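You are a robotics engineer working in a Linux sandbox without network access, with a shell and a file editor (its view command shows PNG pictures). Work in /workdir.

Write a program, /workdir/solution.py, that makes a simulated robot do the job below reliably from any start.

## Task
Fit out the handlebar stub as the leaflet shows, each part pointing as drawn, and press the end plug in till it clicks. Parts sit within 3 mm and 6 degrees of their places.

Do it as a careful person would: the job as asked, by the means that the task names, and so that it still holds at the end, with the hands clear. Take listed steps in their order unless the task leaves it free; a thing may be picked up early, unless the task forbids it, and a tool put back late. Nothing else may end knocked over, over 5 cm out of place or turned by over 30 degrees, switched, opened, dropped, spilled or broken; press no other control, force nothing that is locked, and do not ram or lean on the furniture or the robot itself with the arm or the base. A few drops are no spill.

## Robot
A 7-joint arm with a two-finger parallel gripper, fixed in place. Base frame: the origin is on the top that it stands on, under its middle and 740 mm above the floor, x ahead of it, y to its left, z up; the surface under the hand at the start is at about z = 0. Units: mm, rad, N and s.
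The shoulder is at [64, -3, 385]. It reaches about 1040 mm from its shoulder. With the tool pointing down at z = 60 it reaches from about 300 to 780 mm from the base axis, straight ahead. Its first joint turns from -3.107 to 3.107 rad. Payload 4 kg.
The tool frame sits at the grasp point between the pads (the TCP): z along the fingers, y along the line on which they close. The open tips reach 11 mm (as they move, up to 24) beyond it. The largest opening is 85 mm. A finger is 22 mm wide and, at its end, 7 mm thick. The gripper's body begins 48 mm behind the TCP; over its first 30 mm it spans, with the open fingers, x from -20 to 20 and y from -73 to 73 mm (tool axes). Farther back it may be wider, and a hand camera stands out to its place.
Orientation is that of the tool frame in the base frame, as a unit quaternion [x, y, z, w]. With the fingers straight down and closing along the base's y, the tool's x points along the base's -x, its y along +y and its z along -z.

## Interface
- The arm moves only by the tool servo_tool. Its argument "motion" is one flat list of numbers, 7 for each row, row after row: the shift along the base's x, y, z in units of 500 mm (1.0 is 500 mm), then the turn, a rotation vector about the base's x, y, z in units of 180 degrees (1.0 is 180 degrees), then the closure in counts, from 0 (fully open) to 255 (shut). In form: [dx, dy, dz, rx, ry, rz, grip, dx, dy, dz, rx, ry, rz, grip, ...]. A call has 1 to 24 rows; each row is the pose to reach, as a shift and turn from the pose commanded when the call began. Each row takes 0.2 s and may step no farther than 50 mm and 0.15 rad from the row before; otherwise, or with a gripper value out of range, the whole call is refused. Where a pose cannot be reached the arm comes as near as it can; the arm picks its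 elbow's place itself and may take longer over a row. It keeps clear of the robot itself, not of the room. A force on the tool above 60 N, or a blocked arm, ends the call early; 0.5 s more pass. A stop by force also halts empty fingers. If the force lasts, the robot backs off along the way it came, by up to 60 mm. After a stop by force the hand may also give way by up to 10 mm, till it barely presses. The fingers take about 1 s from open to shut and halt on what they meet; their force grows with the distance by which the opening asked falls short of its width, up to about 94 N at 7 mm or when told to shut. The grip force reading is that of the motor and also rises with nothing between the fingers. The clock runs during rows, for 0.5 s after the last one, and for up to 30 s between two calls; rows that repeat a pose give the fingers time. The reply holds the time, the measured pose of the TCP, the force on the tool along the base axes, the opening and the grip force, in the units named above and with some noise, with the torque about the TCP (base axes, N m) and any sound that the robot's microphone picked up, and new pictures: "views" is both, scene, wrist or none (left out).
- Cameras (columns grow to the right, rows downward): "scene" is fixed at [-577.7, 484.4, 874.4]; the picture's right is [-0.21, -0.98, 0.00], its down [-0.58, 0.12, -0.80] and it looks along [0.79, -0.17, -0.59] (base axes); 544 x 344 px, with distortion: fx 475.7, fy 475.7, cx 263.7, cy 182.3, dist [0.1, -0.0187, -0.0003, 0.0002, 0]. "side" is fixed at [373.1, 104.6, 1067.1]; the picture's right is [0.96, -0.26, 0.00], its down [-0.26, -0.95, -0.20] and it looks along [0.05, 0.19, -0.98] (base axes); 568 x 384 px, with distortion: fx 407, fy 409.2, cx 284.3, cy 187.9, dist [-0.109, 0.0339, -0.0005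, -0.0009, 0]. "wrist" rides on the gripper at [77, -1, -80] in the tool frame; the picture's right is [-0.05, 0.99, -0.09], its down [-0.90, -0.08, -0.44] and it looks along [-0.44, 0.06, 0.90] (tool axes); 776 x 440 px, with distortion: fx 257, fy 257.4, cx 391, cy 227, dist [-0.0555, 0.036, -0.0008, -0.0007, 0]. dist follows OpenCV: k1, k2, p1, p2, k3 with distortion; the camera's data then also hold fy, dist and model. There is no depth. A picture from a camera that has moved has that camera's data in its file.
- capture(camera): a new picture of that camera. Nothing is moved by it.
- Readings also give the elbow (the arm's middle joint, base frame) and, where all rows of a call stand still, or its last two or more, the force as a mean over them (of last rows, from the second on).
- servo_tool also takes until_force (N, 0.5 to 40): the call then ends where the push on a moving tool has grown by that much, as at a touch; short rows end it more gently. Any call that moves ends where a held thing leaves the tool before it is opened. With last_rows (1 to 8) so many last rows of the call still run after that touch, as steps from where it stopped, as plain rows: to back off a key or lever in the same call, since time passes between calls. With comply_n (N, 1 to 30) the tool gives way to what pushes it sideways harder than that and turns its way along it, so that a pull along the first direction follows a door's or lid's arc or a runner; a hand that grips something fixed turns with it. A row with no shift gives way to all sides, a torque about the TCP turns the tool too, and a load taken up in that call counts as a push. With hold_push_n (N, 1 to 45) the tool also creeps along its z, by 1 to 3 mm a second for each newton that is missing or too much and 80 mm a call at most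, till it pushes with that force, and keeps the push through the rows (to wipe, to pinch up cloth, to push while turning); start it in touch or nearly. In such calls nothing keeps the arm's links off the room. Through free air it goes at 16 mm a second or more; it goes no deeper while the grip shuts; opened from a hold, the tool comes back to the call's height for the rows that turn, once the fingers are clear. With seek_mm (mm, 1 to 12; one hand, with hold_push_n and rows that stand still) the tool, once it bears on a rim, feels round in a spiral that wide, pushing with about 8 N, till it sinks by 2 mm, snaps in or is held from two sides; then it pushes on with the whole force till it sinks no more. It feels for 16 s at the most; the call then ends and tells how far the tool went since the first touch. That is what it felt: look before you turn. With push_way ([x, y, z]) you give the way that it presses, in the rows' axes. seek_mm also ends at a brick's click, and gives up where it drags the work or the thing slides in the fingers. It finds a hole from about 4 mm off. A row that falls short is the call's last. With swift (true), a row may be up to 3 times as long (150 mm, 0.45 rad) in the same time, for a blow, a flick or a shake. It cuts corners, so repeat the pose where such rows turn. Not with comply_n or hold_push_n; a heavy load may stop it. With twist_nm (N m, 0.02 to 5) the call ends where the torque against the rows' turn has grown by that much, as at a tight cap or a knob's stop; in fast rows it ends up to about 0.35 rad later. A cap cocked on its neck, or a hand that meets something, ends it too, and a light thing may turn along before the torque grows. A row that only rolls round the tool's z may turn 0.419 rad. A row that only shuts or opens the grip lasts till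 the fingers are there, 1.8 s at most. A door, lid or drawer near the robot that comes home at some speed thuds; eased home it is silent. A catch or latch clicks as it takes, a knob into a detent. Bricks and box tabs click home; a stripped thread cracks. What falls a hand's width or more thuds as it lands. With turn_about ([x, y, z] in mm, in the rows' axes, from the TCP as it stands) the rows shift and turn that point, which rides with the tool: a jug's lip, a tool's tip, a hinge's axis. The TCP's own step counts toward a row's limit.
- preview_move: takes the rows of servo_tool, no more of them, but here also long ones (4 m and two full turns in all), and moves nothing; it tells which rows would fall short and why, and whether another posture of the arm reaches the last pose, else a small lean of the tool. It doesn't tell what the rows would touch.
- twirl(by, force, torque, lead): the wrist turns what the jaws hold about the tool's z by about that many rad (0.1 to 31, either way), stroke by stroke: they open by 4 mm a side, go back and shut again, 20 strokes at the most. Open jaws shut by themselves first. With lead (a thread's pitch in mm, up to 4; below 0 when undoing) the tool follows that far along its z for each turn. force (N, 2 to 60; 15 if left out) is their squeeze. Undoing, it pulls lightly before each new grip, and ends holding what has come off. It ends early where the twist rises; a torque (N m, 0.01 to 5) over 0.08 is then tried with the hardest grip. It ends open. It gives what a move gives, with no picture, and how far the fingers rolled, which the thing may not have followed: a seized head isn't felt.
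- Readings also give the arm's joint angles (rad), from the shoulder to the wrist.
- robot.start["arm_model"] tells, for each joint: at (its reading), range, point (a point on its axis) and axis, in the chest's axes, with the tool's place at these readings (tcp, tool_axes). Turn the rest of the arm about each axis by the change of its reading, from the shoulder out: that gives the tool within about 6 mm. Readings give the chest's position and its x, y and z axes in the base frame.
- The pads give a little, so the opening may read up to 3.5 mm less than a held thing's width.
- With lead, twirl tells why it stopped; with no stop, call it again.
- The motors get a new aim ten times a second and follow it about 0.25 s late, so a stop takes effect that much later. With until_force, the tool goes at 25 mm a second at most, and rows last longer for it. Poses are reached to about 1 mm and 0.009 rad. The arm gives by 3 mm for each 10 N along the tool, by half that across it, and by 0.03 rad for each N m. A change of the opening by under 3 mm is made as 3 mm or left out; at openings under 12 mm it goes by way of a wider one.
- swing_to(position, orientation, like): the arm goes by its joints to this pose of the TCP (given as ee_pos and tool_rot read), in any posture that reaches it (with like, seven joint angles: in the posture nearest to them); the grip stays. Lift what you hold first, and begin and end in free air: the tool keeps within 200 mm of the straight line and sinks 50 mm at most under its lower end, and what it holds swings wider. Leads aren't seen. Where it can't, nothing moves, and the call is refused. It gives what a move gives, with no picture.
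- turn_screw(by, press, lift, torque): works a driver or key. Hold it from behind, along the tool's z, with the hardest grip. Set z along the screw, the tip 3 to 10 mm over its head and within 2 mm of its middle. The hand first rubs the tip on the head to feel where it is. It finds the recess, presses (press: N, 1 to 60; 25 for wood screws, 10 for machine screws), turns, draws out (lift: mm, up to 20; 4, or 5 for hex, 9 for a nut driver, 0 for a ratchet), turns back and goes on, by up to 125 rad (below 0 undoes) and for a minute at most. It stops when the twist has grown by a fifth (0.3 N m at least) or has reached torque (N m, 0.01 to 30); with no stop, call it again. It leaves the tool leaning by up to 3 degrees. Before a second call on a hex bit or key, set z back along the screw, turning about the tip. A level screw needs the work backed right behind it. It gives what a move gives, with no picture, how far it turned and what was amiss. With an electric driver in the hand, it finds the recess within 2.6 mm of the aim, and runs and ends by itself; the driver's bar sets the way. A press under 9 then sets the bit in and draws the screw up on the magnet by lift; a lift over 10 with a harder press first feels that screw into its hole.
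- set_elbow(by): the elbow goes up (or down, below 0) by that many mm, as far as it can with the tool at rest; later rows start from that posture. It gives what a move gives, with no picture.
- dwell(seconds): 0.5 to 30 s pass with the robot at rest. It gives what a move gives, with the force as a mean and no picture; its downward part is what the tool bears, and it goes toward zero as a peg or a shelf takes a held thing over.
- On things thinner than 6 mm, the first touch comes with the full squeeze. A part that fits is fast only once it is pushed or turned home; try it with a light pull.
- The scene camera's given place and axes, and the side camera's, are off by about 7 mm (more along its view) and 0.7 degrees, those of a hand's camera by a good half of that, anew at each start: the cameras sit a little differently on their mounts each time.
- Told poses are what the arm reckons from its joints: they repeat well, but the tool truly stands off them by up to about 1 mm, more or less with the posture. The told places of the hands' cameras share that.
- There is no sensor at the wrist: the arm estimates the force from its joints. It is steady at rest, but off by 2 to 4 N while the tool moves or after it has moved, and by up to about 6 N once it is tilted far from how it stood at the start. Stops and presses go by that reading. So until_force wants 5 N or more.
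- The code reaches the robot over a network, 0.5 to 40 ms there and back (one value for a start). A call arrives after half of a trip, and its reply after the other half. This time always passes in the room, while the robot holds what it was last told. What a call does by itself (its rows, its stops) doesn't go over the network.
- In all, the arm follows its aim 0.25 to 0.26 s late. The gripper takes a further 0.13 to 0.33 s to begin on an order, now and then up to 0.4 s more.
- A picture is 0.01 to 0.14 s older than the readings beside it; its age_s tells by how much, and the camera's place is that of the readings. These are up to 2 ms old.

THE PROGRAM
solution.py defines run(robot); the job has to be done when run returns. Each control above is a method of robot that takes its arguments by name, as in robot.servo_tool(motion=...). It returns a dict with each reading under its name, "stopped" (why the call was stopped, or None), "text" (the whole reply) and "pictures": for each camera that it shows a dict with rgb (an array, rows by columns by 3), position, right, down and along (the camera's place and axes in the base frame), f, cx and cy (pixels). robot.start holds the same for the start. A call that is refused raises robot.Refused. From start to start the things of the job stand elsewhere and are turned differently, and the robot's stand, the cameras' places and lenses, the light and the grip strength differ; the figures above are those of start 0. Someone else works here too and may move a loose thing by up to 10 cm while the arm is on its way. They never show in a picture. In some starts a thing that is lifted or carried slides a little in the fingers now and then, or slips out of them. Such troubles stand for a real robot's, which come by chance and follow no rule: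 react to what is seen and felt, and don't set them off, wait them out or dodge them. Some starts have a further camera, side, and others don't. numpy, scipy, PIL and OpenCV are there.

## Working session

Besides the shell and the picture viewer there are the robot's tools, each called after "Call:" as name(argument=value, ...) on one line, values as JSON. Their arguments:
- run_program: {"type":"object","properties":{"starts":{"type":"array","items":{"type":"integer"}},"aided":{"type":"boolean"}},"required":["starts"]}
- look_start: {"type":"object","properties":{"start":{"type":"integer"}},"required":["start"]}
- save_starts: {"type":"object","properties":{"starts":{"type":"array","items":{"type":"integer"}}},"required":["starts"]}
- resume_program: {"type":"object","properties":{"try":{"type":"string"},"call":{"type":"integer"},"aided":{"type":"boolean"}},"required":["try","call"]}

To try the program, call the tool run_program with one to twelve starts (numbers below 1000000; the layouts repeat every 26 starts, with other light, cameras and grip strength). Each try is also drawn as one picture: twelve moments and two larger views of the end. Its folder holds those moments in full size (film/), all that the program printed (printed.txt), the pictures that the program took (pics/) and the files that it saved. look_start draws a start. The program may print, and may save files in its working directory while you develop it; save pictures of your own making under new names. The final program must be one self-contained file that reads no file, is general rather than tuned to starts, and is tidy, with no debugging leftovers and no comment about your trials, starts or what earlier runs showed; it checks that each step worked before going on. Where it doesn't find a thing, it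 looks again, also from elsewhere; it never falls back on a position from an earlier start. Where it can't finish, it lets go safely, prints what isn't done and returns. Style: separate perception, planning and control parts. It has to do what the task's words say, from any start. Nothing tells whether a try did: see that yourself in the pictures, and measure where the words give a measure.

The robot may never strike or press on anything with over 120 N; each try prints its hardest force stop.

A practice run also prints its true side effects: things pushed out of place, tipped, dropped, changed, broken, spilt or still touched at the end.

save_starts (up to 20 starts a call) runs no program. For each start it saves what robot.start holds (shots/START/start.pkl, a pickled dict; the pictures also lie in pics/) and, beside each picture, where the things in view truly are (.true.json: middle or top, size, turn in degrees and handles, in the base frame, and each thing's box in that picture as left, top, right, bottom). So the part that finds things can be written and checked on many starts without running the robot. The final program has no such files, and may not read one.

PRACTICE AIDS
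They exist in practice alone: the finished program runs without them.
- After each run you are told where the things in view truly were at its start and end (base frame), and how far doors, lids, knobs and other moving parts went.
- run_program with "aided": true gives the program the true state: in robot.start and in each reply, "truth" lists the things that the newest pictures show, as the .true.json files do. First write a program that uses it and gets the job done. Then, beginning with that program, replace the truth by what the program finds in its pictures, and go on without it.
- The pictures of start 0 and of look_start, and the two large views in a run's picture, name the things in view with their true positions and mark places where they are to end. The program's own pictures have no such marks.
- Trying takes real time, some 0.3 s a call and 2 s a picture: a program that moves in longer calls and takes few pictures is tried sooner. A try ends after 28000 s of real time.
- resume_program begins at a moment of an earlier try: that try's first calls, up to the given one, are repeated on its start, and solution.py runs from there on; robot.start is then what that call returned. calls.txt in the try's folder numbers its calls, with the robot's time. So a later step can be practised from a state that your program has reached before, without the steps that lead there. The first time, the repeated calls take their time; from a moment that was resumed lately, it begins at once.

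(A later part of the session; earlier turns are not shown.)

```bash
cd /workdir; cat src/h_plan.py
```

```text
# =============================================================================
# Planning
# =============================================================================

def tool_turn(yaw, lean=0.0):
    """The tool pointing down with its camera toward yaw; a lean lowers the camera."""
    return turn(Z * yaw) @ turn(Y * lean) @ np.diag([1.0, -1.0, -1.0])


class Kinematics:
    """The arm's postures with the elbow up."""

    def __init__(self, start):
        model = start["arm_model"]
        chest = Pose(np.transpose(start["chest axes"]), start["chest position"])
        self.known = np.array(model["at"])
        self.limits = np.array(model["range"])
        self.pivots, self.axes = chest(model["point"]), unit(model["axis"]) @ chest.R.T
        self.tool = chest @ Pose(Rotation.from_matrix(model["tool_axes"]).as_matrix().T, model["tcp"])
        self.stretched, pivots, axes = self.forward(np.zeros(7))
        self.senses = np.sign(axes[:, 1] + axes[:, 2])
        self.shoulder = np.append(pivots[0, :2], pivots[1, 2])
        self.sideways = pivots[5, 1] - pivots[0, 1]
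        self.upper, self.fore, self.hand = np.diff([*pivots[1::2, 2], self.stretched.p[2]])
        self.spans = (abs(self.upper + self.fore * np.exp(1j * (self.limits[3, 1] - 0.04))),
                      self.upper + self.fore - 11)

    def forward(self, joints):
        """The tool's pose, and each joint's pivot and axis."""
        moved, pivots, axes = Pose(), [], []
        for pivot, axis, angle in zip(self.pivots, self.axes, joints - self.known):
            pivots.append(moved(pivot))
            axes.append(moved.R @ axis)
            moved = moved @ Pose().turned(turn(axis * angle), pivot)
        return moved @ self.tool, np.array(pivots), np.array(axes)

    def wrist(self, tool):
        """The wrist's place from the shoulder."""
        return tool((0, 0, -self.hand)) - self.shoulder

    def reaches(self, tool):
        wrist = self.wrist(tool)
        return np.hypot(*wrist[:2]) > 150 and self.spans[0] < np.linalg.norm(wrist) < self.spans[1]

    def drawn_in(self, tool):
        """The tool's pose, drawn toward the robot as far as it takes to reach it."""
        wrist = self.wrist(tool)
        excess = np.hypot(*wrist[:2]) - np.sqrt((self.spans[1] - 1) ** 2 - wrist[2] ** 2)
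        return tool.shifted(-max(excess, 0) * heading(bearing(wrist)))

    def posture(self, tool, near=None):
        """Joint angles for a pose in reach, continuing those of a pose nearby."""
        wrist = self.wrist(tool)
        radius = np.hypot(*wrist[:2])
        out = np.sqrt(radius ** 2 - self.sideways ** 2)
        waist = bearing(wrist) - np.arcsin(self.sideways / radius)
        elbow = np.arccos(np.clip((out ** 2 + wrist[2] ** 2 - self.upper ** 2 - self.fore ** 2)
                                  / (2 * self.upper * self.fore), -1, 1))
        lift = np.arctan2(out, wrist[2]) - np.arctan2(
            self.fore * np.sin(elbow), self.upper + self.fore * np.cos(elbow))
        rest = (turn(Z * waist) @ turn(Y * (lift + elbow))).T @ tool.R @ self.stretched.R.T
        joints = self.senses * [waist, lift, 0, elbow, np.arctan2(rest[1, 2], rest[0, 2]),
                                angle_between(rest[:, 2], Z), np.arctan2(rest[2, 1], -rest[2, 0])]
        near = np.zeros(7) if near is None else near
        if abs(wrap(joints[4] - near[4])) > np.pi / 2 + abs(joints[5]):
            joints[4:] = joints[4] + np.pi, -joints[5], joints[6] + np.pi
        return near + wrap(joints - near)

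    def line(self, joints, start, end):
        """Poses of the tool on a straight line, rolling the way that the joints allow."""
        first, last, poses = self.posture(start, joints), self.posture(end), []
        for share in np.linspace(0, 1, 2 + int(start.distance(end, 0) / 15 + np.abs(last - first).max() * 10)):
            between, rolled = start.toward(end, share), self.forward(first + share * (last - first))[0].R
            along = unit(start.R[:, 2] + share * (end.R[:, 2] - start.R[:, 2]))
            poses.append(Pose(turn_onto(rolled[:, 2], along) @ rolled, between.p))
        return poses

    def legs(self, joints, tool):
        """Poses and postures that lead from the joints to the tool's pose without sinking."""
        start = self.forward(joints)[0]
        low, high = (self.limits + (0.02, -0.02)).T
        end, legs = np.clip(self.posture(tool), low, high), []
        for share in np.linspace(0, 1, 2 + int(np.abs(end - joints).max()))[1:-1]:
            posture = joints + share * (end - joints)
            pose = self.forward(posture)[0]
            tilt = angle_between(pose.R[2], start.R[2] + share * (tool.R[2] - start.R[2]))
            height = start.toward(tool, share).p[2] + 80 * tilt
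            raised = self.posture(self.drawn_in(pose.shifted((height - pose.p[2]) * Z)), posture)
            raised[5] = min(raised[5], high[5] - 0.15)
            legs.append((self.forward(raised)[0], posture))
        return legs + [(tool, end)]

    def strain(self, joints):
        """Grows from 0 as joints come near their ends and the upper arm near the robot's
        mast; over 1 the other joints can't make up for it."""
        upper_arm = np.linspace(self.shoulder, self.forward(joints)[1][3], 20)[:, :2]
        crowding = max(0, 140 - np.linalg.norm(upper_arm - MAST, axis=1).min()) / 60
        joints = joints.copy()
        if abs(joints[5]) < 0.25:
            joints[4], joints[6] = 0, joints[4] + joints[6]
        room = np.minimum(joints - self.limits[:, 0], self.limits[:, 1] - joints)
        return crowding + max(0, 0.7 - 2 * room[[4, 6]].min(), 1.2 - 6 * room[[0, 1, 5]].min())


# Looks at a place: the camera's side (degrees from the far one), how far out and how high.
FIRST_LOOKS = ((150, 100, 400), (90, 60, 400))
SURVEY = ((150, 160, 345), (120, 15, 300), (90, 160, 345), (30, 160, 345), (0, 15, 300),
          (-30, 160, 345), (-90, 160, 345), (-120, 15, 300), (-150, 160, 345))
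SEARCH = ((135, 70, 330), (45, 70, 330), (-45, 70, 330), (-135, 70, 330))
INSPECTION = ((150, 80, 305), (30, 80, 305), (-90, 80, 305))
STRAIGHT_DOWN = ((90, 0, 305), (-90, 0, 305), (0, 0, 305))


def viewpoints(kinematics, place, looks):
    """The tool's poses for those of the looks that the arm can take."""
    poses = []
    for side, out, height in looks:
        yaw = bearing(place - kinematics.shoulder) + side * DEG
        tool = Pose(tool_turn(yaw, -out / 16 * DEG), place + out * heading(yaw) + height * Z)
        poses.append(kinematics.drawn_in(tool))
    return [p for p in poses if kinematics.reaches(p) and kinematics.strain(kinematics.posture(p)) < 1]


LEANS = range(-55, 46, 5)


@dataclass(frozen=True, eq=False)
class Grasp:
    """The tool's pose in a part's frame. Grasps of one family mount a part alike."""

    tool: Pose
    width: float
    cost: float = 0.0
    family: tuple = ()
    by_wall: bool = False

    @property
    def spot(self):
        return self.tool(PAD_MIDDLE.p)


def pinching_pose(centre, width, depth, yaw, lean, spot=0):
    """The tool's pose with the centre at a spot of the pads' breadth at its height."""
    side, slope = (1 if lean >= 0 else -1), max(np.tan(abs(lean)), 1e-6)
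    far = max(-depth / slope, depth * slope - PAD_WIDTH / np.cos(lean))
    corner = centre - depth * Z - side * np.interp(spot, (-1, 1), (far, depth * slope)) * heading(yaw)
    rotation = tool_turn(yaw, lean)
    return Pose(rotation, corner - rotation @ (side * PAD_WIDTH / 2, 0, finger_reach(width)))


@lru_cache(16)
def grasps_of(kind, scale):
    """All grasps of an upright part, the best first."""
    found = [Grasp(pinching_pose(np.multiply(p.centre, scale), p.width * scale,
                                 (p.depth + 1.5) * scale - 1.5, yaw * DEG, lean * DEG, spot),
                   p.width * scale, p.cost + abs(lean - p.lean) / (50 if lean > 0 else 35) + abs(spot),
                   (p, lean, 0 if kind.round else yaw, spot))
             for p in kind.pinches for yaw in p.yaws for lean in LEANS for spot in p.spots]
    return sorted(found, key=lambda grasp: grasp.cost)


@lru_cache(16)
def wall_grasps(kind, scale):
    """All grasps of an upright sleeve with the corner of one pad in its bore, the best first."""
    chord, found = 14 * scale, []
    inner, outer = np.sqrt((BORE * scale) ** 2 - chord ** 2 / 4), kind.shape.solids[0].radius * scale
    for lean, side, yaw in lattice((45, 35, 25, -25, -35, -45), (-90, 90), ALL_YAWS).reshape(-1, 3):
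        centre = kind.height * scale * Z + (inner + outer) / 2 * heading(yaw + side * DEG)
        tool = pinching_pose(centre, outer - inner, chord * np.sin(2 * abs(lean) * DEG) / 2, yaw, lean * DEG)
        found.append(Grasp(tool, outer - inner, (45 - abs(lean)) / 40 + (lean < 0), (lean, side), True))
    return sorted(found, key=lambda grasp: grasp.cost)


def fallen_grasps(kind, body):
    """All grasps of a part that lies on another face."""
    up, floor, found = body.pose.R[2], body.corners[:, 2].min(), []
    waists = [waist for solid in kind.shape.solids for waist in solid.waists(up)]
    for i, (centre, across, width) in enumerate([*waists, *kind.spans]):
        if abs(across @ up) < 0.3 and 8 < width < 60:
            cost = np.linalg.norm(centre - kind.shape.middle) / 40 if i < len(waists) else -1
            cost += 2 * (abs(across @ up) > 0.15)
            centre, width = body.point(centre), width * body.scale
            for side, lean, spot in lattice((-90, 90), LEANS, (0, -0.5, 0.5)).reshape(-1, 3):
                tool = body.pose.inverse() @ pinching_pose(
                    centre, width, min(centre[2] - floor - 0.8, 8),
                    bearing(body.pose.R @ across) + side * DEG, lean * DEG, spot)
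                if kind.reversible and tool.R[2, 2] > 0:
                    tool = kind.reversal(body.scale) @ tool
                found.append(Grasp(tool, width, cost + abs(lean) / 100 + abs(spot), (*centre, side, spot)))
    return found


def rough_grasps(body):
    """Grasps from all sides that are good enough to draw a body over the top, the best first."""
    floor, found = body.corners[:, 2].min(), []
    for centre in [body.point(solid.ball[0]) for solid in body.shape.solids if solid.ball[1] > 12]:
        for spot, lean, yaw in lattice((0, -0.7, 0.7), LEANS[::2], ALL_YAWS).reshape(-1, 3):
            tool = pinching_pose(centre, 30, min(centre[2] - floor - 0.8, 8), yaw, lean * DEG, spot)
            x, y, z = tool.local(body.skin).T
            between = y[(np.abs(x) < PAD_WIDTH / 2 + 1) & (z < finger_reach(30) + 1)]
            width = np.ptp(between) if len(between) else 0
            if 8 < width < 65:
                tool = tool @ Pose(p=(between.min() + width / 2) * Y)
                found.append(Grasp(body.pose.inverse() @ tool, width,
                                   max(0, width - 33) / 8 + abs(lean) / 60 + 2 * abs(spot)))
    return sorted(found, key=lambda grasp: grasp.cost)


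@dataclass(frozen=True)
class Release:
    """How a part is let go over the origin of a level top, and how it then comes to lie."""

    held: Pose
    lying: Pose
    cost: float


def best_release(kind, scale, grasp, hand):
    """The release that leaves a part most nearly upright after the shortest fall."""
    shape, away, best = kind.shape, -grasp.tool.R[:, 2], None
    middle, axis = shape.middle * scale, unit(np.cross(away, Z))
    pieces = [(middle - grasp.tool(piece.corners), distance) for spare in (0, 9)
              for piece, distance in hand.pieces(round(grasp.width + spare))]
    for tilt in np.arange(0, angle_between(away, Z) + DEG, 5 * DEG):
        held = turn(axis * tilt)
        height = max(shape.standing_height(held[2]) * scale + 0.3,
                     *[(arms @ held[2]).max() + distance for arms, distance in pieces])
        fall = height - shape.standing_height(held[2]) * scale
        if best is None or best.cost > 0.3 + fall / 4:
            rest = max((shape.settled(*turn(axis * (tilt + doubt))[2].round(2)) for doubt in (0, 10 * DEG)),
                       key=kind.tilt) if tilt else Z
            rest = Z if rest[2] > 0.99 else rest
            low = shape.standing_height(rest) * scale + 0.3
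            best = cheapest([best, Release(
                Pose(held, height * Z) @ Pose(p=-middle),
                Pose(turn_onto(held @ rest, Z) @ held, low * Z) @ Pose(p=-middle),
                0.3 * (tilt > 0) + fall / 4 + (height - low) / 12 + 4 * kind.tilt(rest))])
    return best


@dataclass(eq=False)
class Access:
    """A way for the hand to a body: poses from the grasp up to where the arm may swing."""

    body: Body
    grasp: Grasp
    opening: float
    poses: list
    cost: float
    blockers: list

    def at_height(self, height):
        x, y, z = np.transpose([pose.p for pose in self.poses])
        return Pose(self.poses[0].R, (np.interp(height, z, x), np.interp(height, z, y), height))

    def stretch(self, start, end):
        """The poses on the way from one height of the tool to another."""
        passed = [pose for pose in self.poses if (pose.p[2] - start) * (pose.p[2] - end) < 0]
        return passed[::-1 if end < start else 1] + [self.at_height(end)]

    def in_grasp(self, grasp):
        return replace(self, grasp=grasp, body=self.body.at(self.poses[0] @ grasp.tool.inverse()))

    def ending_at(self, tool):
        return replace(self, poses=[tool.shifted(pose.p - self.poses[0].p) for pose in self.poses])

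    def passing(self, tool):
        return self.ending_at(tool.shifted(self.poses[0].p - self.at_height(tool.p[2]).p))


Purpose = Enum("Purpose", "MOUNT SHIFT DRAG STRAIGHTEN")


@dataclass
class Move:
    """Which part to take next, how to take it and how to put it on the stub or the top."""

    purpose: Purpose
    part: Part
    picking: Access
    placing: Access

    @property
    def cost(self):
        return self.picking.cost + self.placing.cost


def cheapest(options):
    return min(filter(None, options), key=lambda option: option.cost, default=None)


HEADROOM = 22


class Planner:
    """Chooses grasps and ways for the hand in the scene as it stands. A tight planner
    keeps no margin from the things that aren't modelled."""

    BLOCKED = 4.0

    def __init__(self, scene, hand, kinematics, shunned=(), tight=False):
        self.scene, self.hand, self.kinematics, self.shunned = scene, hand, kinematics, shunned
        margin = ndimage.minimum_filter if tight else ndimage.maximum_filter
        self.heights = margin(scene.relief.heights(scene.bodies()), 3)
        self.scale, self.swing_level = scene.stub.scale, scene.tube_top[2] + 70
        self.known_sites = {}

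    def way_up(self, tool, body, straight, aside):
        """Poses from the tool's up to the swing level, or None if some are out of reach."""
        poses = [tool] + ([tool.shifted(aside + 50 * Z)] if aside.any() else [])
        rise = self.swing_level - min(body.corners[:, 2].min(), tool.p[2] - 22)
        high = tool.shifted(aside + rise * Z)
< truncated lines 315-350 >
...(body.skin > low) & (body.skin < high), 1)]
            if len(points):
                if piece is carried:
                    distance = min(0, piece.shape.gap(piece.own(points)) - 4)
                passing = shifts[shifts[:, 2] <= points[:, 2].max() - low[2]]
                swept = piece.own((points - passing[:, None]).reshape(-1, 3))
                room = min(room, piece.shape.gap(swept) * piece.scale - distance)
        return room

    def access(self, part, body, grasp, on_stub=False, aslant=False):
        """The best way to a part's body in a grasp, or None. A leaning hand comes from
        above if it can, or rather along its fingers if it is to come aslant."""
        tool = body.pose @ grasp.tool
        if not self.kinematics.reaches(tool) or any(tool.distance(p, 100) < 40 for p in self.shunned):
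            return None
        straight = self.scene.tube_top[2] + 30 - body.corners[:, 2].min() if on_stub else 60
        asides = [0 * Z] + ([] if on_stub or tool.R[2, 2] < -0.97 else [-50 * heading(bearing(tool.R[:, 2]))])
        for aside in asides[::-1] if aslant else asides:
            poses = self.way_up(tool, body, straight, aside)
            strain = self.arm_strain(Pose(tool.R, p) for p in np.linspace(poses[-1].p, tool.p, 4)) if poses else 2
            if strain <= 1 and (grasp.by_wall or self.clearance([tool, tool], grasp.width + 4, body) > 0):
                found = None
                for spare in (9,) if on_stub or grasp.by_wall else (18, 9):
                    option = Access(body, grasp, grasp.width + spare, poses,
                                    strain + 0.3 * aside.any() + 0.2 * (spare < 18), [])
                    found = cheapest([found, self.checked(option, part, on_stub)])
                    if found and found.cost < option.cost + 0.2 and not found.blockers:
                        break
                if found:
                    return found
        return None

    def checked(self, access, part, on_stub):
        """The access with the cost of tight places and of loose parts in its way, or None."""
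        poses, opening, body = access.poses, access.opening, access.body
        if (not self.over_relief(poses, opening)
                or not access.grasp.by_wall and self.clearance(poses, opening, body) < 0):
            return None
        tightest, blockers = 20, []
        for fixed in [self.scene.stub, *[p.body for p in self.scene.stack if p is not part], ROBOT_STAND]:
            room = self.clearance(poses, opening, fixed, None if on_stub else body)
            if room < (0 if on_stub else 2):
                return None
            tightest = tightest if on_stub else min(tightest, room)
        for other in self.scene.loose:
            if other is not part:
                room = self.clearance(poses, opening, other.body, body)
                if room < 2.5 or (on_stub and body.distance(other.body.skin).min() < 3):
                    blockers.append(other)
                else:
                    tightest = min(tightest, room)
        return replace(access, blockers=blockers,
                       cost=access.cost + max(0, 10 - tightest) / 15 + self.BLOCKED * len(blockers))

    def low_route(self, part, grasp, joints, source, goal):
        """Poses that carry a part from one way to another no higher than the things round
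        it call for, or None."""
        kinematics, relief, held = self.kinematics, self.scene.relief, part.body.at(grasp.tool.inverse())
        heights = np.maximum(self.heights, self.scene.level)
        for body in self.scene.bodies(part) + [ROBOT_STAND]:
            np.maximum.at(heights, relief.index(body.skin), body.skin[:, 2])
        heights = ndimage.maximum_filter(heights, 5) + HEADROOM
        skin = np.vstack([held.skin] + [shape.skin(10) for shape, _ in self.hand.pieces(round(grasp.width))])
        line = kinematics.line(joints, *(way.at_height(way.poses[0].p[2] + 50) for way in (source, goal)))
        places = np.array([pose.p for pose in line])
        lifts = [max(0, (heights[relief.index(points)] - points[:, 2]).max()) for points in (p(skin) for p in line)]
        needs = np.minimum(places[:, 2] + lifts, max(source.poses[-1].p[2], goal.poses[-1].p[2]))
        levels = [needs[np.hypot(*(places - place).T[:2]) < 70].max() for place in places]
        route = [kinematics.drawn_in(pose.shifted((min(max(levels[:i + 1]), max(levels[i:])) - pose.p[2]) * Z))
                 for i, pose in enumerate(line)]
        sound = all(kinematics.reaches(a) and np.hypot(*(a.p - b.p)[:2]) < 25 for a, b in zip(route, line))
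        return route if sound and self.arm_strain(route, joints) <= 1 else None

    def picking(self, part, grasp):
        """The best way to a loose part, the grasp's own cost included."""
        body = part.body
        poses = [body.pose] + [body.pose @ part.kind.reversal(body.scale)] * part.kind.reversible
        way = cheapest(self.access(part, body.at(pose), grasp) for pose in poses
                       if (pose.R @ grasp.tool.R)[2, 2] < -0.4)
        return way and replace(way, cost=way.cost + grasp.cost)

    def mounting(self, part, grasp, yaws=None):
        """The best way to bring a part down the stub. Where the hand has no room, the
        part slides the last bit."""
        seat, best = self.scene.seat(part), None
        for slide, cost in part.kind.slides:
            for yaw in yaws or (ALL_YAWS if part.kind.round else [0]):
                if best is None or best.cost > cost + 0.25:
                    body = seat.at(seat.pose @ Pose(turn(Z * yaw), slide * Z))
                    found = self.access(part, body, grasp, on_stub=True)
                    best = cheapest([best, found and replace(found, cost=found.cost + cost)])
        return best

    def mountings(self, part):
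        """The ways to mount a part in its better grasps, the best first. A soft one is
        taken by its wall and across by turns, till it goes on."""
        ways, found = {}, []
        grasps = wall_grasps if part.kind.soft and part.misfits % 2 == 0 else grasps_of
        for grasp in grasps(part.kind, self.scale):
            if all(grasp.cost < way.grasp.cost + way.cost + 0.5 for way in found):
                if grasp.family not in ways:
                    ways[grasp.family] = self.mounting(part, grasp)
                if ways[grasp.family]:
                    found.append(ways[grasp.family].in_grasp(grasp))
        return sorted(found, key=lambda way: way.grasp.cost + way.cost)

    def release(self, part, grasp):
        return best_release(part.kind, self.scale, grasp, self.hand)

    def righting_grasps(self, part, body):
        """The grasps of a fallen part, first those in which it can best be stood up.
        Spots at which that has been tried before come later."""
        def cost(grasp):
            tries = sum(np.linalg.norm(grasp.spot - other.spot) < 15 for other in part.tried)
            return grasp.cost + self.release(part, grasp).cost + tries

        return sorted((replace(grasp, cost=cost(grasp)) for grasp in fallen_grasps(part.kind, body)),
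                      key=lambda grasp: grasp.cost)

    def handiness(self, part):
        """How free and easy to reach each place on the top is; 0 where there is no room."""
        scene, relief = self.scene, self.scene.relief
        free = np.isinf(self.heights)
        for body in scene.bodies(part) + [scene.seat(p) for p in scene.parts] + [ROBOT_STAND]:
            free[relief.index(body.skin)] = False
        radius = np.linalg.norm((relief.places - self.kinematics.shoulder)[..., :2], axis=2)
        room = relief.depth_in(free & relief.nearby)
        return (200 + np.minimum(room, 110 + room / 5) - np.abs(radius - 510) / 4) * (room > 35)

    def roomy_places(self, part):
        """Places on the top for a part, the handiest first, and one near where it is."""
        places, score = self.scene.relief.places, self.handiness(part)
        peaks = (score == ndimage.maximum_filter(score, 11)) & (score > 0)
        near = (score - np.linalg.norm(places - part.body.middle, axis=2)).argmax()
        found = [*places[peaks][np.argsort(-score[peaks])[:5]], places.reshape(-1, 3)[near]]
        return [(x, y, self.scene.level) for x, y, _ in found]

    def sites(self, part, lying):
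        """Level frames on the top for a part that will lie so, each with the cost of
        taking it from there as the next move needs, the best first."""
        body, wanted, found = part.body.at(lying), {}, []
        upright = part.kind.stands(lying)
        for grasp in ([way.grasp for way in self.mountings(part)] if upright
                      else self.righting_grasps(part, body)):
            wanted.setdefault(grasp.family, grasp)
        for rank, place in enumerate(self.roomy_places(part)):
            frames = [Pose(turn(Z * yaw), place) for yaw in ALL_YAWS[::2]]
            ways = [cheapest(self.access(part, body.at(frame @ lying), grasp)
                             for grasp in list(wanted.values())[:3]) for frame in frames]
            ways = [cheapest(ways)] * len(ways) if part.kind.round and upright else ways
            found += [((way.cost if way else self.BLOCKED) + rank / 10, frame)
                      for way, frame in zip(ways, frames)]
        return sorted(found, key=lambda option: option[0])

    def track_is_free(self, part, picking, end):
        """Whether a part that was taken so can go just over the top to the tool's end pose."""
        kinematics, relief, start = self.kinematics, self.scene.relief, picking.poses[0]
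        joints, width = kinematics.posture(start, kinematics.posture(picking.poses[-1])), picking.grasp.width
        for i, share in enumerate(np.linspace(0, 1, 2 + int(start.distance(end, 100) / 15))[1:]):
            tool = start.toward(end, share)
            body, joints = part.body.at(tool @ picking.grasp.tool.inverse()), kinematics.posture(tool, joints)
            if (not kinematics.reaches(tool) or kinematics.strain(joints) > 0.7
                    or not self.over_relief([tool], width)
                    or i > 1 and np.isfinite(self.heights[relief.index(body.skin)]).any()
                    or any(self.clearance([tool, tool], width, other, body) < min(2 * i, 5)
                           for other in self.scene.bodies(part) + [ROBOT_STAND])):
                return False
        return True

    def setting_down(self, part, grasp, drawn_from=None):
        """The best way to put a held part on the top, or None. A part that is drawn from
        where it was taken needs a free track."""
        release, best = self.release(part, grasp), None
        key = (part, *release.lying.R.round(1).ravel())
        if key not in self.known_sites:
            self.known_sites[key] = self.sites(part, release.lying)
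        for cost, frame in self.known_sites[key]:
            body = part.body.at(frame @ release.held)
            if cost < (best.cost if best else 2 if drawn_from else np.inf) and body.distance_moved(part.body) > 25:
                way = self.access(part, body, grasp, aslant=not part.kind.stands(release.held))
                if way and not way.blockers and (not drawn_from or self.track_is_free(part, drawn_from, way.poses[0])):
                    best = cheapest([best, replace(way, cost=way.cost + cost)])
        return best

    def shifting(self, part, waiting=()):
        """A move that brings a part to a better place or stands it up, or first shifts
        one that is in its way."""
        pickings = []
        for grasp in (grasps_of(part.kind, self.scale) if part.upright
                      else self.righting_grasps(part, part.body)):
            if sum(way.cost < grasp.cost + 0.2 for way in pickings) < 6:
                way = self.picking(part, grasp)
                if way and not set(way.blockers) & set(waiting):
                    pickings.append(way)
        pickings.sort(key=lambda way: way.cost)
        free, best = [way for way in pickings if not way.blockers][:8], None
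        for purpose in [Purpose.DRAG] * bool(part.upright) + [Purpose.SHIFT]:
            moves = (Move(purpose, part, way, self.setting_down(part, way.grasp, purpose is Purpose.DRAG and way))
                     for way in free)
            best = best or cheapest(move for move in moves if move.placing)
        for blocker in dict.fromkeys(p for way in pickings for p in way.blockers):
            best = best or self.shifting(blocker, (*waiting, part))
        return best or self.dragging(part)

    def dragging(self, part):
        """A move that draws a part out of a spot where it can't be taken, or None."""
        body = part.body
        shifts = np.array([0 * Z] + [far * heading(yaw) for far in (60, 120) for yaw in ALL_YAWS[::2]])
        scores = self.handiness(part)[self.scene.relief.index(body.middle + shifts)]
        shifts = [shifts[i] for i in np.argsort(-scores) if scores[i] > scores[0] + 10]
        for picking in (self.access(part, body, grasp) for grasp in rough_grasps(body) if shifts):
            for shift in shifts if picking and not picking.blockers else ():
                placing = self.access(part, body.at(body.pose.shifted(shift)), picking.grasp)
                if placing and not placing.blockers and self.track_is_free(part, picking, placing.poses[0]):
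                    return Move(Purpose.DRAG, part, picking, placing)
        return None

    def straightening(self, part):
        """A move that turns a fitted part toward its seat and brings it down, or None."""
        yaw = self.scene.yaw_on_stub(part.body)
        yaw -= 0 if part.kind.round else np.clip(yaw, -40 * DEG, 40 * DEG)
        for grasp in grasps_of(part.kind, self.scale):
            picking = self.access(part, part.body, grasp, on_stub=True)
            placing = picking and self.mounting(part, grasp, [yaw])
            if placing and not picking.blockers + placing.blockers:
                return Move(Purpose.STRAIGHTEN, part, picking, placing)
        return None

    def next_move(self, parts):
        """The move that brings one of these like parts nearer to being fitted, or None."""
        placings, best = self.mountings(parts[0]), None
        if not placings:
            return None
        if placings[0].blockers:
            return self.shifting(placings[0].blockers[0])
        for move in filter(None, map(self.shifting, self.scene.overhung_by(parts[0]))):
            return move
        for placing in placings:
            for part in parts:
                promising = not best or placing.grasp.cost + placing.cost < best.cost
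                if part.upright and promising and not placing.blockers:
                    picking = self.picking(part, placing.grasp)
                    if picking and not picking.blockers:
                        best = cheapest([best, Move(Purpose.MOUNT, part, picking, placing)])
        for part in parts:
            best = best or self.shifting(part)
        return best
```

```bash
cd /workdir; cat src/b_models.py
```

```text
# =============================================================================
# Models of the parts, the stub and the hand
# =============================================================================

BORE = 11.45
TUBE_RADIUS = 11.1
TUBE_TOP = 206.5
COLLAR_TOP = 22.0

# Logarithms of red over green and blue over green against white paper, and of the
# brightness against the top: the usual values, then their spreads.
COLOURS = {
    "teal": ((-0.15, 0.0, -0.3), (0.07, 0.08, 0.35)),
    "steel": ((0.02, 0.0, 0.0), (0.07, 0.1, 0.6)),
    "grey": ((-0.01, 0.02, -0.27), (0.05, 0.08, 0.3)),
    "white": ((-0.01, -0.01, 0.35), (0.05, 0.07, 0.25)),
    "black": ((0.06, -0.04, -1.3), (0.12, 0.18, 0.45)),
    "yellow": ((0.13, -0.85, 0.12), (0.1, 0.3, 0.3)),
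    "brass": ((0.26, -0.75, -0.3), (0.13, 0.3, 0.45)),
    "orange": ((0.52, -0.6, -0.1), (0.18, 0.35, 0.4)),
    "blue": ((-0.25, 0.68, -0.2), (0.25, 0.26, 0.5)),
}


def sleeve(colour, radius, height):
    """A bored round body, as its chamfered edges show it."""
    return Rod(colour, (0, 0, 0.4), (0, 0, height - 0.4), radius, BORE)


def mark(height, *corners):
    return [(x, y, height) for x, y in corners]


STUB = Shape(
    Box("teal", (-44.8, 44.8), (-34.8, 34.8), (0.3, 7.5)),
    Rod("teal", (0, 0, 7.5), (0, 0, COLLAR_TOP - 0.5), 17),
    Rod("steel", (0, 0, COLLAR_TOP), (0, 0, 186), TUBE_RADIUS, rims=(0,)),
    Rod("steel", (0, 0, 185), (0, 0, TUBE_TOP), TUBE_RADIUS, 8.9, rims=(1,)),
    marks=[mark(8, (21.6, -5.1), (31, -5.1), (31, -12.3), (44.5, 0), (31, 12.3),
                (31, 5.1), (21.6, 5.1))])
TUBE_END = Shape(Rod("steel", (0, 0, 170), (0, 0, TUBE_TOP), TUBE_RADIUS, 8.9, rims=(1,)))


@dataclass(frozen=True)
class Pinch:
    """A place for the pads on an upright part. Their lowest corner goes a depth below
    the centre. Yaws are the sides on which the hand's camera may be, and lean is the
    best lean toward that side (degrees). Spots tell where on the pads the centre may
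    lie, from -1 at one edge to 1 at the other."""

    centre: tuple
    width: float
    depth: float
    yaws: tuple = tuple(range(0, 360, 15))
    lean: float = 0
    cost: float = 0.0
    spots: tuple = (0,)


def awkward_pinch(width, height):
    """On the bored body from any side, if only with the edges of the pads."""
    return Pinch((0, 0, height / 2), width, height / 2 - 1.5, tuple(range(0, 360, 10)),
                 cost=2.5, spots=(0, -0.8, 0.8))


@dataclass(frozen=True, eq=False)
class Kind:
    """A kind of part. Its frame has z along the bore and, once it is fitted as the
    leaflet draws it, x along the arrow on the stub's foot. A round one is the same at
    any turn about z, a reversible one when turned over about x. Fallen lists the
    directions that may point up when it lies on another face. Spans are the centres,
    directions and widths of the pinches that then suit it best. Slack is the angle
    (degrees) by which it may seem to point wrong before it is set straight. Slides are
    the heights over its seat at which it may be let go, with their costs."""

    name: str
    height: float
    shape: Shape
    pinches: tuple
    fallen: tuple
    spans: tuple = ()
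    round: bool = False
    reversible: bool = False
    soft: bool = False
    slack: float = 3.5
    slides: tuple = ((0, 0), (5, 0.6), (12, 1.2), (25, 2))

    def tilt(self, up):
        """How far from upright it is with this direction up."""
        return np.arccos(np.clip(abs(up[2]) if self.reversible else up[2], -1, 1))

    def stands(self, pose):
        return self.tilt(pose.R[2]) < 4 * DEG

    def reversal(self, scale):
        return Pose(turn(X * np.pi), self.height * scale * Z)


BLADE = [(50.1, 0, 14.5), (45.2, 0, 35.4), (46.1, 0, 60.1), (53.1, 0, 90.6), (60.1, 0, 102.6)]

SHIFTER = Kind(
    "gear shifter", 14,
    Shape(sleeve("grey", 15.6, 14),
          Box("grey", (-48.6, -14.6), (-15.1, 15.1), (0.8, 13.5)),
          Box("yellow", (-71.4, -48.6), (-11.7, -5.2), (2.9, 13.1)),
          marks=[mark(14, (-44.4, -6.1), (-22, -6.1), (-22, 6.1), (-44.4, 6.1))]),
    pinches=(Pinch((-34, 0, 7), 31, 5.5, (180,)), Pinch((-30, 0, 7), 31, 5.5, (0,)),
             Pinch((0, 0, 7), 31.2, 5.5, (-20, 0, 20), cost=0.5), awkward_pinch(31.2, 14),
             Pinch((-42, 0, 7), 31, 5.5, (180,), cost=0.8, spots=(0, -0.6, 0.6)),
             Pinch((-16.5, 0, 7), 64.4, 5.5, (90, 270), cost=1.5, spots=(-0.7, 0.7))),
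    fallen=(-Z, Y, -Y))
LEVER = Kind(
    "brake lever", 16,
    Shape(sleeve("steel", 15.7, 16),
          Box("steel", (-22.7, -15), (-5.6, 5.6), (2.4, 13.4)),
          Box("steel", (15, 58), (-6.4, 6.4), (0.8, 15.2)),
          *[Rod("black", a, b, 5, rims=()) for a, b in zip(BLADE[:3], BLADE[1:4])],
          Rod("black", BLADE[3], BLADE[4], 5, rims=(1,))),
    pinches=(Pinch((53, 0, 90), 10, 12, (180,), lean=-10),
             Pinch((53, 0, 90), 10, 12, (0,), cost=0.8), awkward_pinch(31.4, 16)),
    fallen=((-0.16, 1, 0), (-0.16, -1, 0), (-1, 0, 0.07)))
BELL = Kind(
    "bell", 12,
    Shape(sleeve("black", 15, 12),
          Box("black", (-5.8, 5.8), (-22.1, -14), (0.6, 4)),
          Box("black", (-5.8, 5.8), (-22.1, -19), (4, 25.4)),
          Rod("brass", (0, -22.1, 21.4), (0, -27.8, 21.4), 17.6, rims=(0,)),
          Dome("brass", (0, -27.3, 21.4), (0, -40.8, 21.4), 17.6)),
    pinches=(Pinch((0, 0, 6), 30, 4.5, tuple(range(45, 136, 15))),
             Pinch((0, -25, 21.4), 35.2, 10, (90, 270), cost=0.8), awkward_pinch(30, 12)),
    fallen=(Y, (0, 0.41, 0.91), (0, -0.59, -0.81), (1, -0.1, 0.1), (-1, -0.1, 0.1)),
    spans=(((0, -12.9, 15.5), Y, 56),))
RING = Kind(
    "lock ring", 10, Shape(sleeve("orange", 16, 10)),
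    pinches=(Pinch((0, 0, 5), 32, 3.5),), fallen=(X,), round=True, reversible=True,
    slides=((0, 0), (15, 0.4), (30, 0.75), (45, 1.1)))
GRIP = Kind(
    "rubber grip", 96, Shape(sleeve("black", 15.5, 96)),
    pinches=(Pinch((0, 0, 82), 31, 13),), fallen=(X,), round=True, reversible=True, soft=True,
    slides=((0, 0), (5, 0.1), (15, 0.4), (30, 1), (44, 1.1), (48, 1.4)))
BAR_END = Kind(
    "bar end", 24,
    Shape(sleeve("blue", 16.5, 24),
          Box("blue", (-23, -15.5), (-5.7, 5.7), (6.2, 17.8)),
          Rod("blue", (13, 0, 12), (114.1, 0, 12), 11.1, rims=(1,))),
    pinches=(Pinch((0, 0, 12), 33, 9, (160, 180, 200)),
             Pinch((0, 0, 12), 33, 9, (-20, 0, 20), cost=0.3),
             Pinch((40, 0, 12), 22.2, 9, (0, 180), cost=0.6), awkward_pinch(33, 24)),
    fallen=((-0.05, 1, 0),), spans=(((0, 13.5, 12), Z, 24), ((0, -13.5, 12), Z, 24)),
    reversible=True, slack=2.5)
PLUG = Kind(
    "end plug", 9,
    Shape(Rod("white", (0, 0, 0.3), (0, 0, 7.8), 14),
          Rod("white", (0, 0, -14), (0, 0, 0.3), 8.3, rims=(0,))),
    pinches=(Pinch((0, 0, 4), 28, 5),), fallen=(-Z, (0.93, 0, 0.37), X), round=True,
    slides=((4, 0),))

LEAFLET_ORDER = (SHIFTER, LEVER, BELL, RING, GRIP, RING, BAR_END, PLUG)

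MAST = np.array([-70, 115])
ROBOT_STAND = Body(Shape(Box("black", (-130, 135), (-145, 230), (0, 115)),
                         Rod("black", (*MAST, 100), (*MAST, 700), 90),
                         Rod("white", (60, 0, 100), (60, 0, 440), 75)), Pose())

OPENINGS, COUNTS = (0, 13.1, 31.9, 52.1, 69.5, 85.2), (255, 215, 160, 100, 50, 0)
PAD_WIDTH, PAD_LENGTH = 22, 37.5
PAD_MIDDLE = Pose(p=14 * Z)
OPEN_PAD_EDGES = np.vstack([
    line_samples(*np.multiply(line, (1, side, 1)), pitch) for side in (-1, 1) for *line, pitch in [
        ((-11, 42.6, -22), (-11, 42.6, 6), 1), ((-6, 42.6, 11), (6, 42.6, 11), 1),
        ((9.6, 44, 9.6), (9.6, 48.5, 9.6), 0.3), ((11, 44, -26.5), (11, 49, -26.5), 0.5),
        ((9, 42.6, -26.5), (-9, 42.6, -26.5), 2)]])


def finger_reach(opening):
    """How far the finger tips stand beyond the TCP: they swing on links."""
    return 24 - 57.15 + np.sqrt(57.15 ** 2 - (opening / 2 - 6.2) ** 2)


def link(a, b, width, thickness):
    """A bar of a finger's linkage between two (y, z) places of the tool frame."""
    a, b = np.array([0, *a]), np.array([0, *b])
    slant = turn(X * np.arctan2(a[1] - b[1], b[2] - a[2]))
    return Box("black", (-width / 2, width / 2), (-thickness / 2, thickness / 2),
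               (-4, np.linalg.norm(b - a) + 4), Pose(slant, a))


def finger_solids(opening):
    tip, y = finger_reach(opening), opening / 2
    knee = np.interp(opening, (13, 85), (56, 63)), np.interp(opening, (13, 85), (-63, -84))
    solids = []
    for side in (-1, 1):
        solids += [
            Box("black", (-11, 11), (side * y, side * (y + 7)), (tip - PAD_LENGTH, tip)),
            Box("black", (-7.5, 7.5), (side * (y + 6), side * (y + 13)), (tip - 42, tip - 4.5)),
            link((side * (y + 7.5), tip - 45), (side * (y + 24), tip - 48), 27, 13),
            link((side * (y + 7), tip - 45), (side * 12.7, -76), 37, 12),
            link((side * (y + 25), tip - 48), (side * knee[0], knee[1]), 39, 12),
            link((side * 30, -84), (side * knee[0], knee[1]), 20, 20)]
    return solids


PALM = (Box("black", (-16, 16), (-24, 24), (-70, -48)),
        Box("black", (-18, 18), (-42, 42), (-100, -66)),
        Rod("black", (0, 0, -97), (0, 0, -250), 39))


def hand_in_sight(tool, opening):
    """What the hand's camera sees of the hand."""
    return Body(Shape(*finger_solids(opening), *PALM), tool)


class Hand:
    """The gripper with its camera, whose pose is given, in the tool frame."""

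    def __init__(self, camera):
        self.wrist = Shape(*PALM,
                           Rod("white", (0, 0, -245), (0, 0, -350), 52),
                           Box("black", (-55, -33), (-18, 18), (-116, -79)),
                           Box("white", (30, 77), (-47, 47), (-162, -136)),
                           Box("black", (-13, 13), (-13, 13), (-27, -1), camera),
                           Rod("black", (35, 0, -117), camera((0, 0, -18)), 7))

    @lru_cache(64)
    def pieces(self, opening):
        """Pads, links and wrist, each with the distance that it keeps from things."""
        fingers = finger_solids(opening)
        pads = fingers[0], fingers[len(fingers) // 2]
        return ((Shape(*pads), 1), (Shape(*[s for s in fingers if s not in pads]), 3),
                (self.wrist, 6))
```

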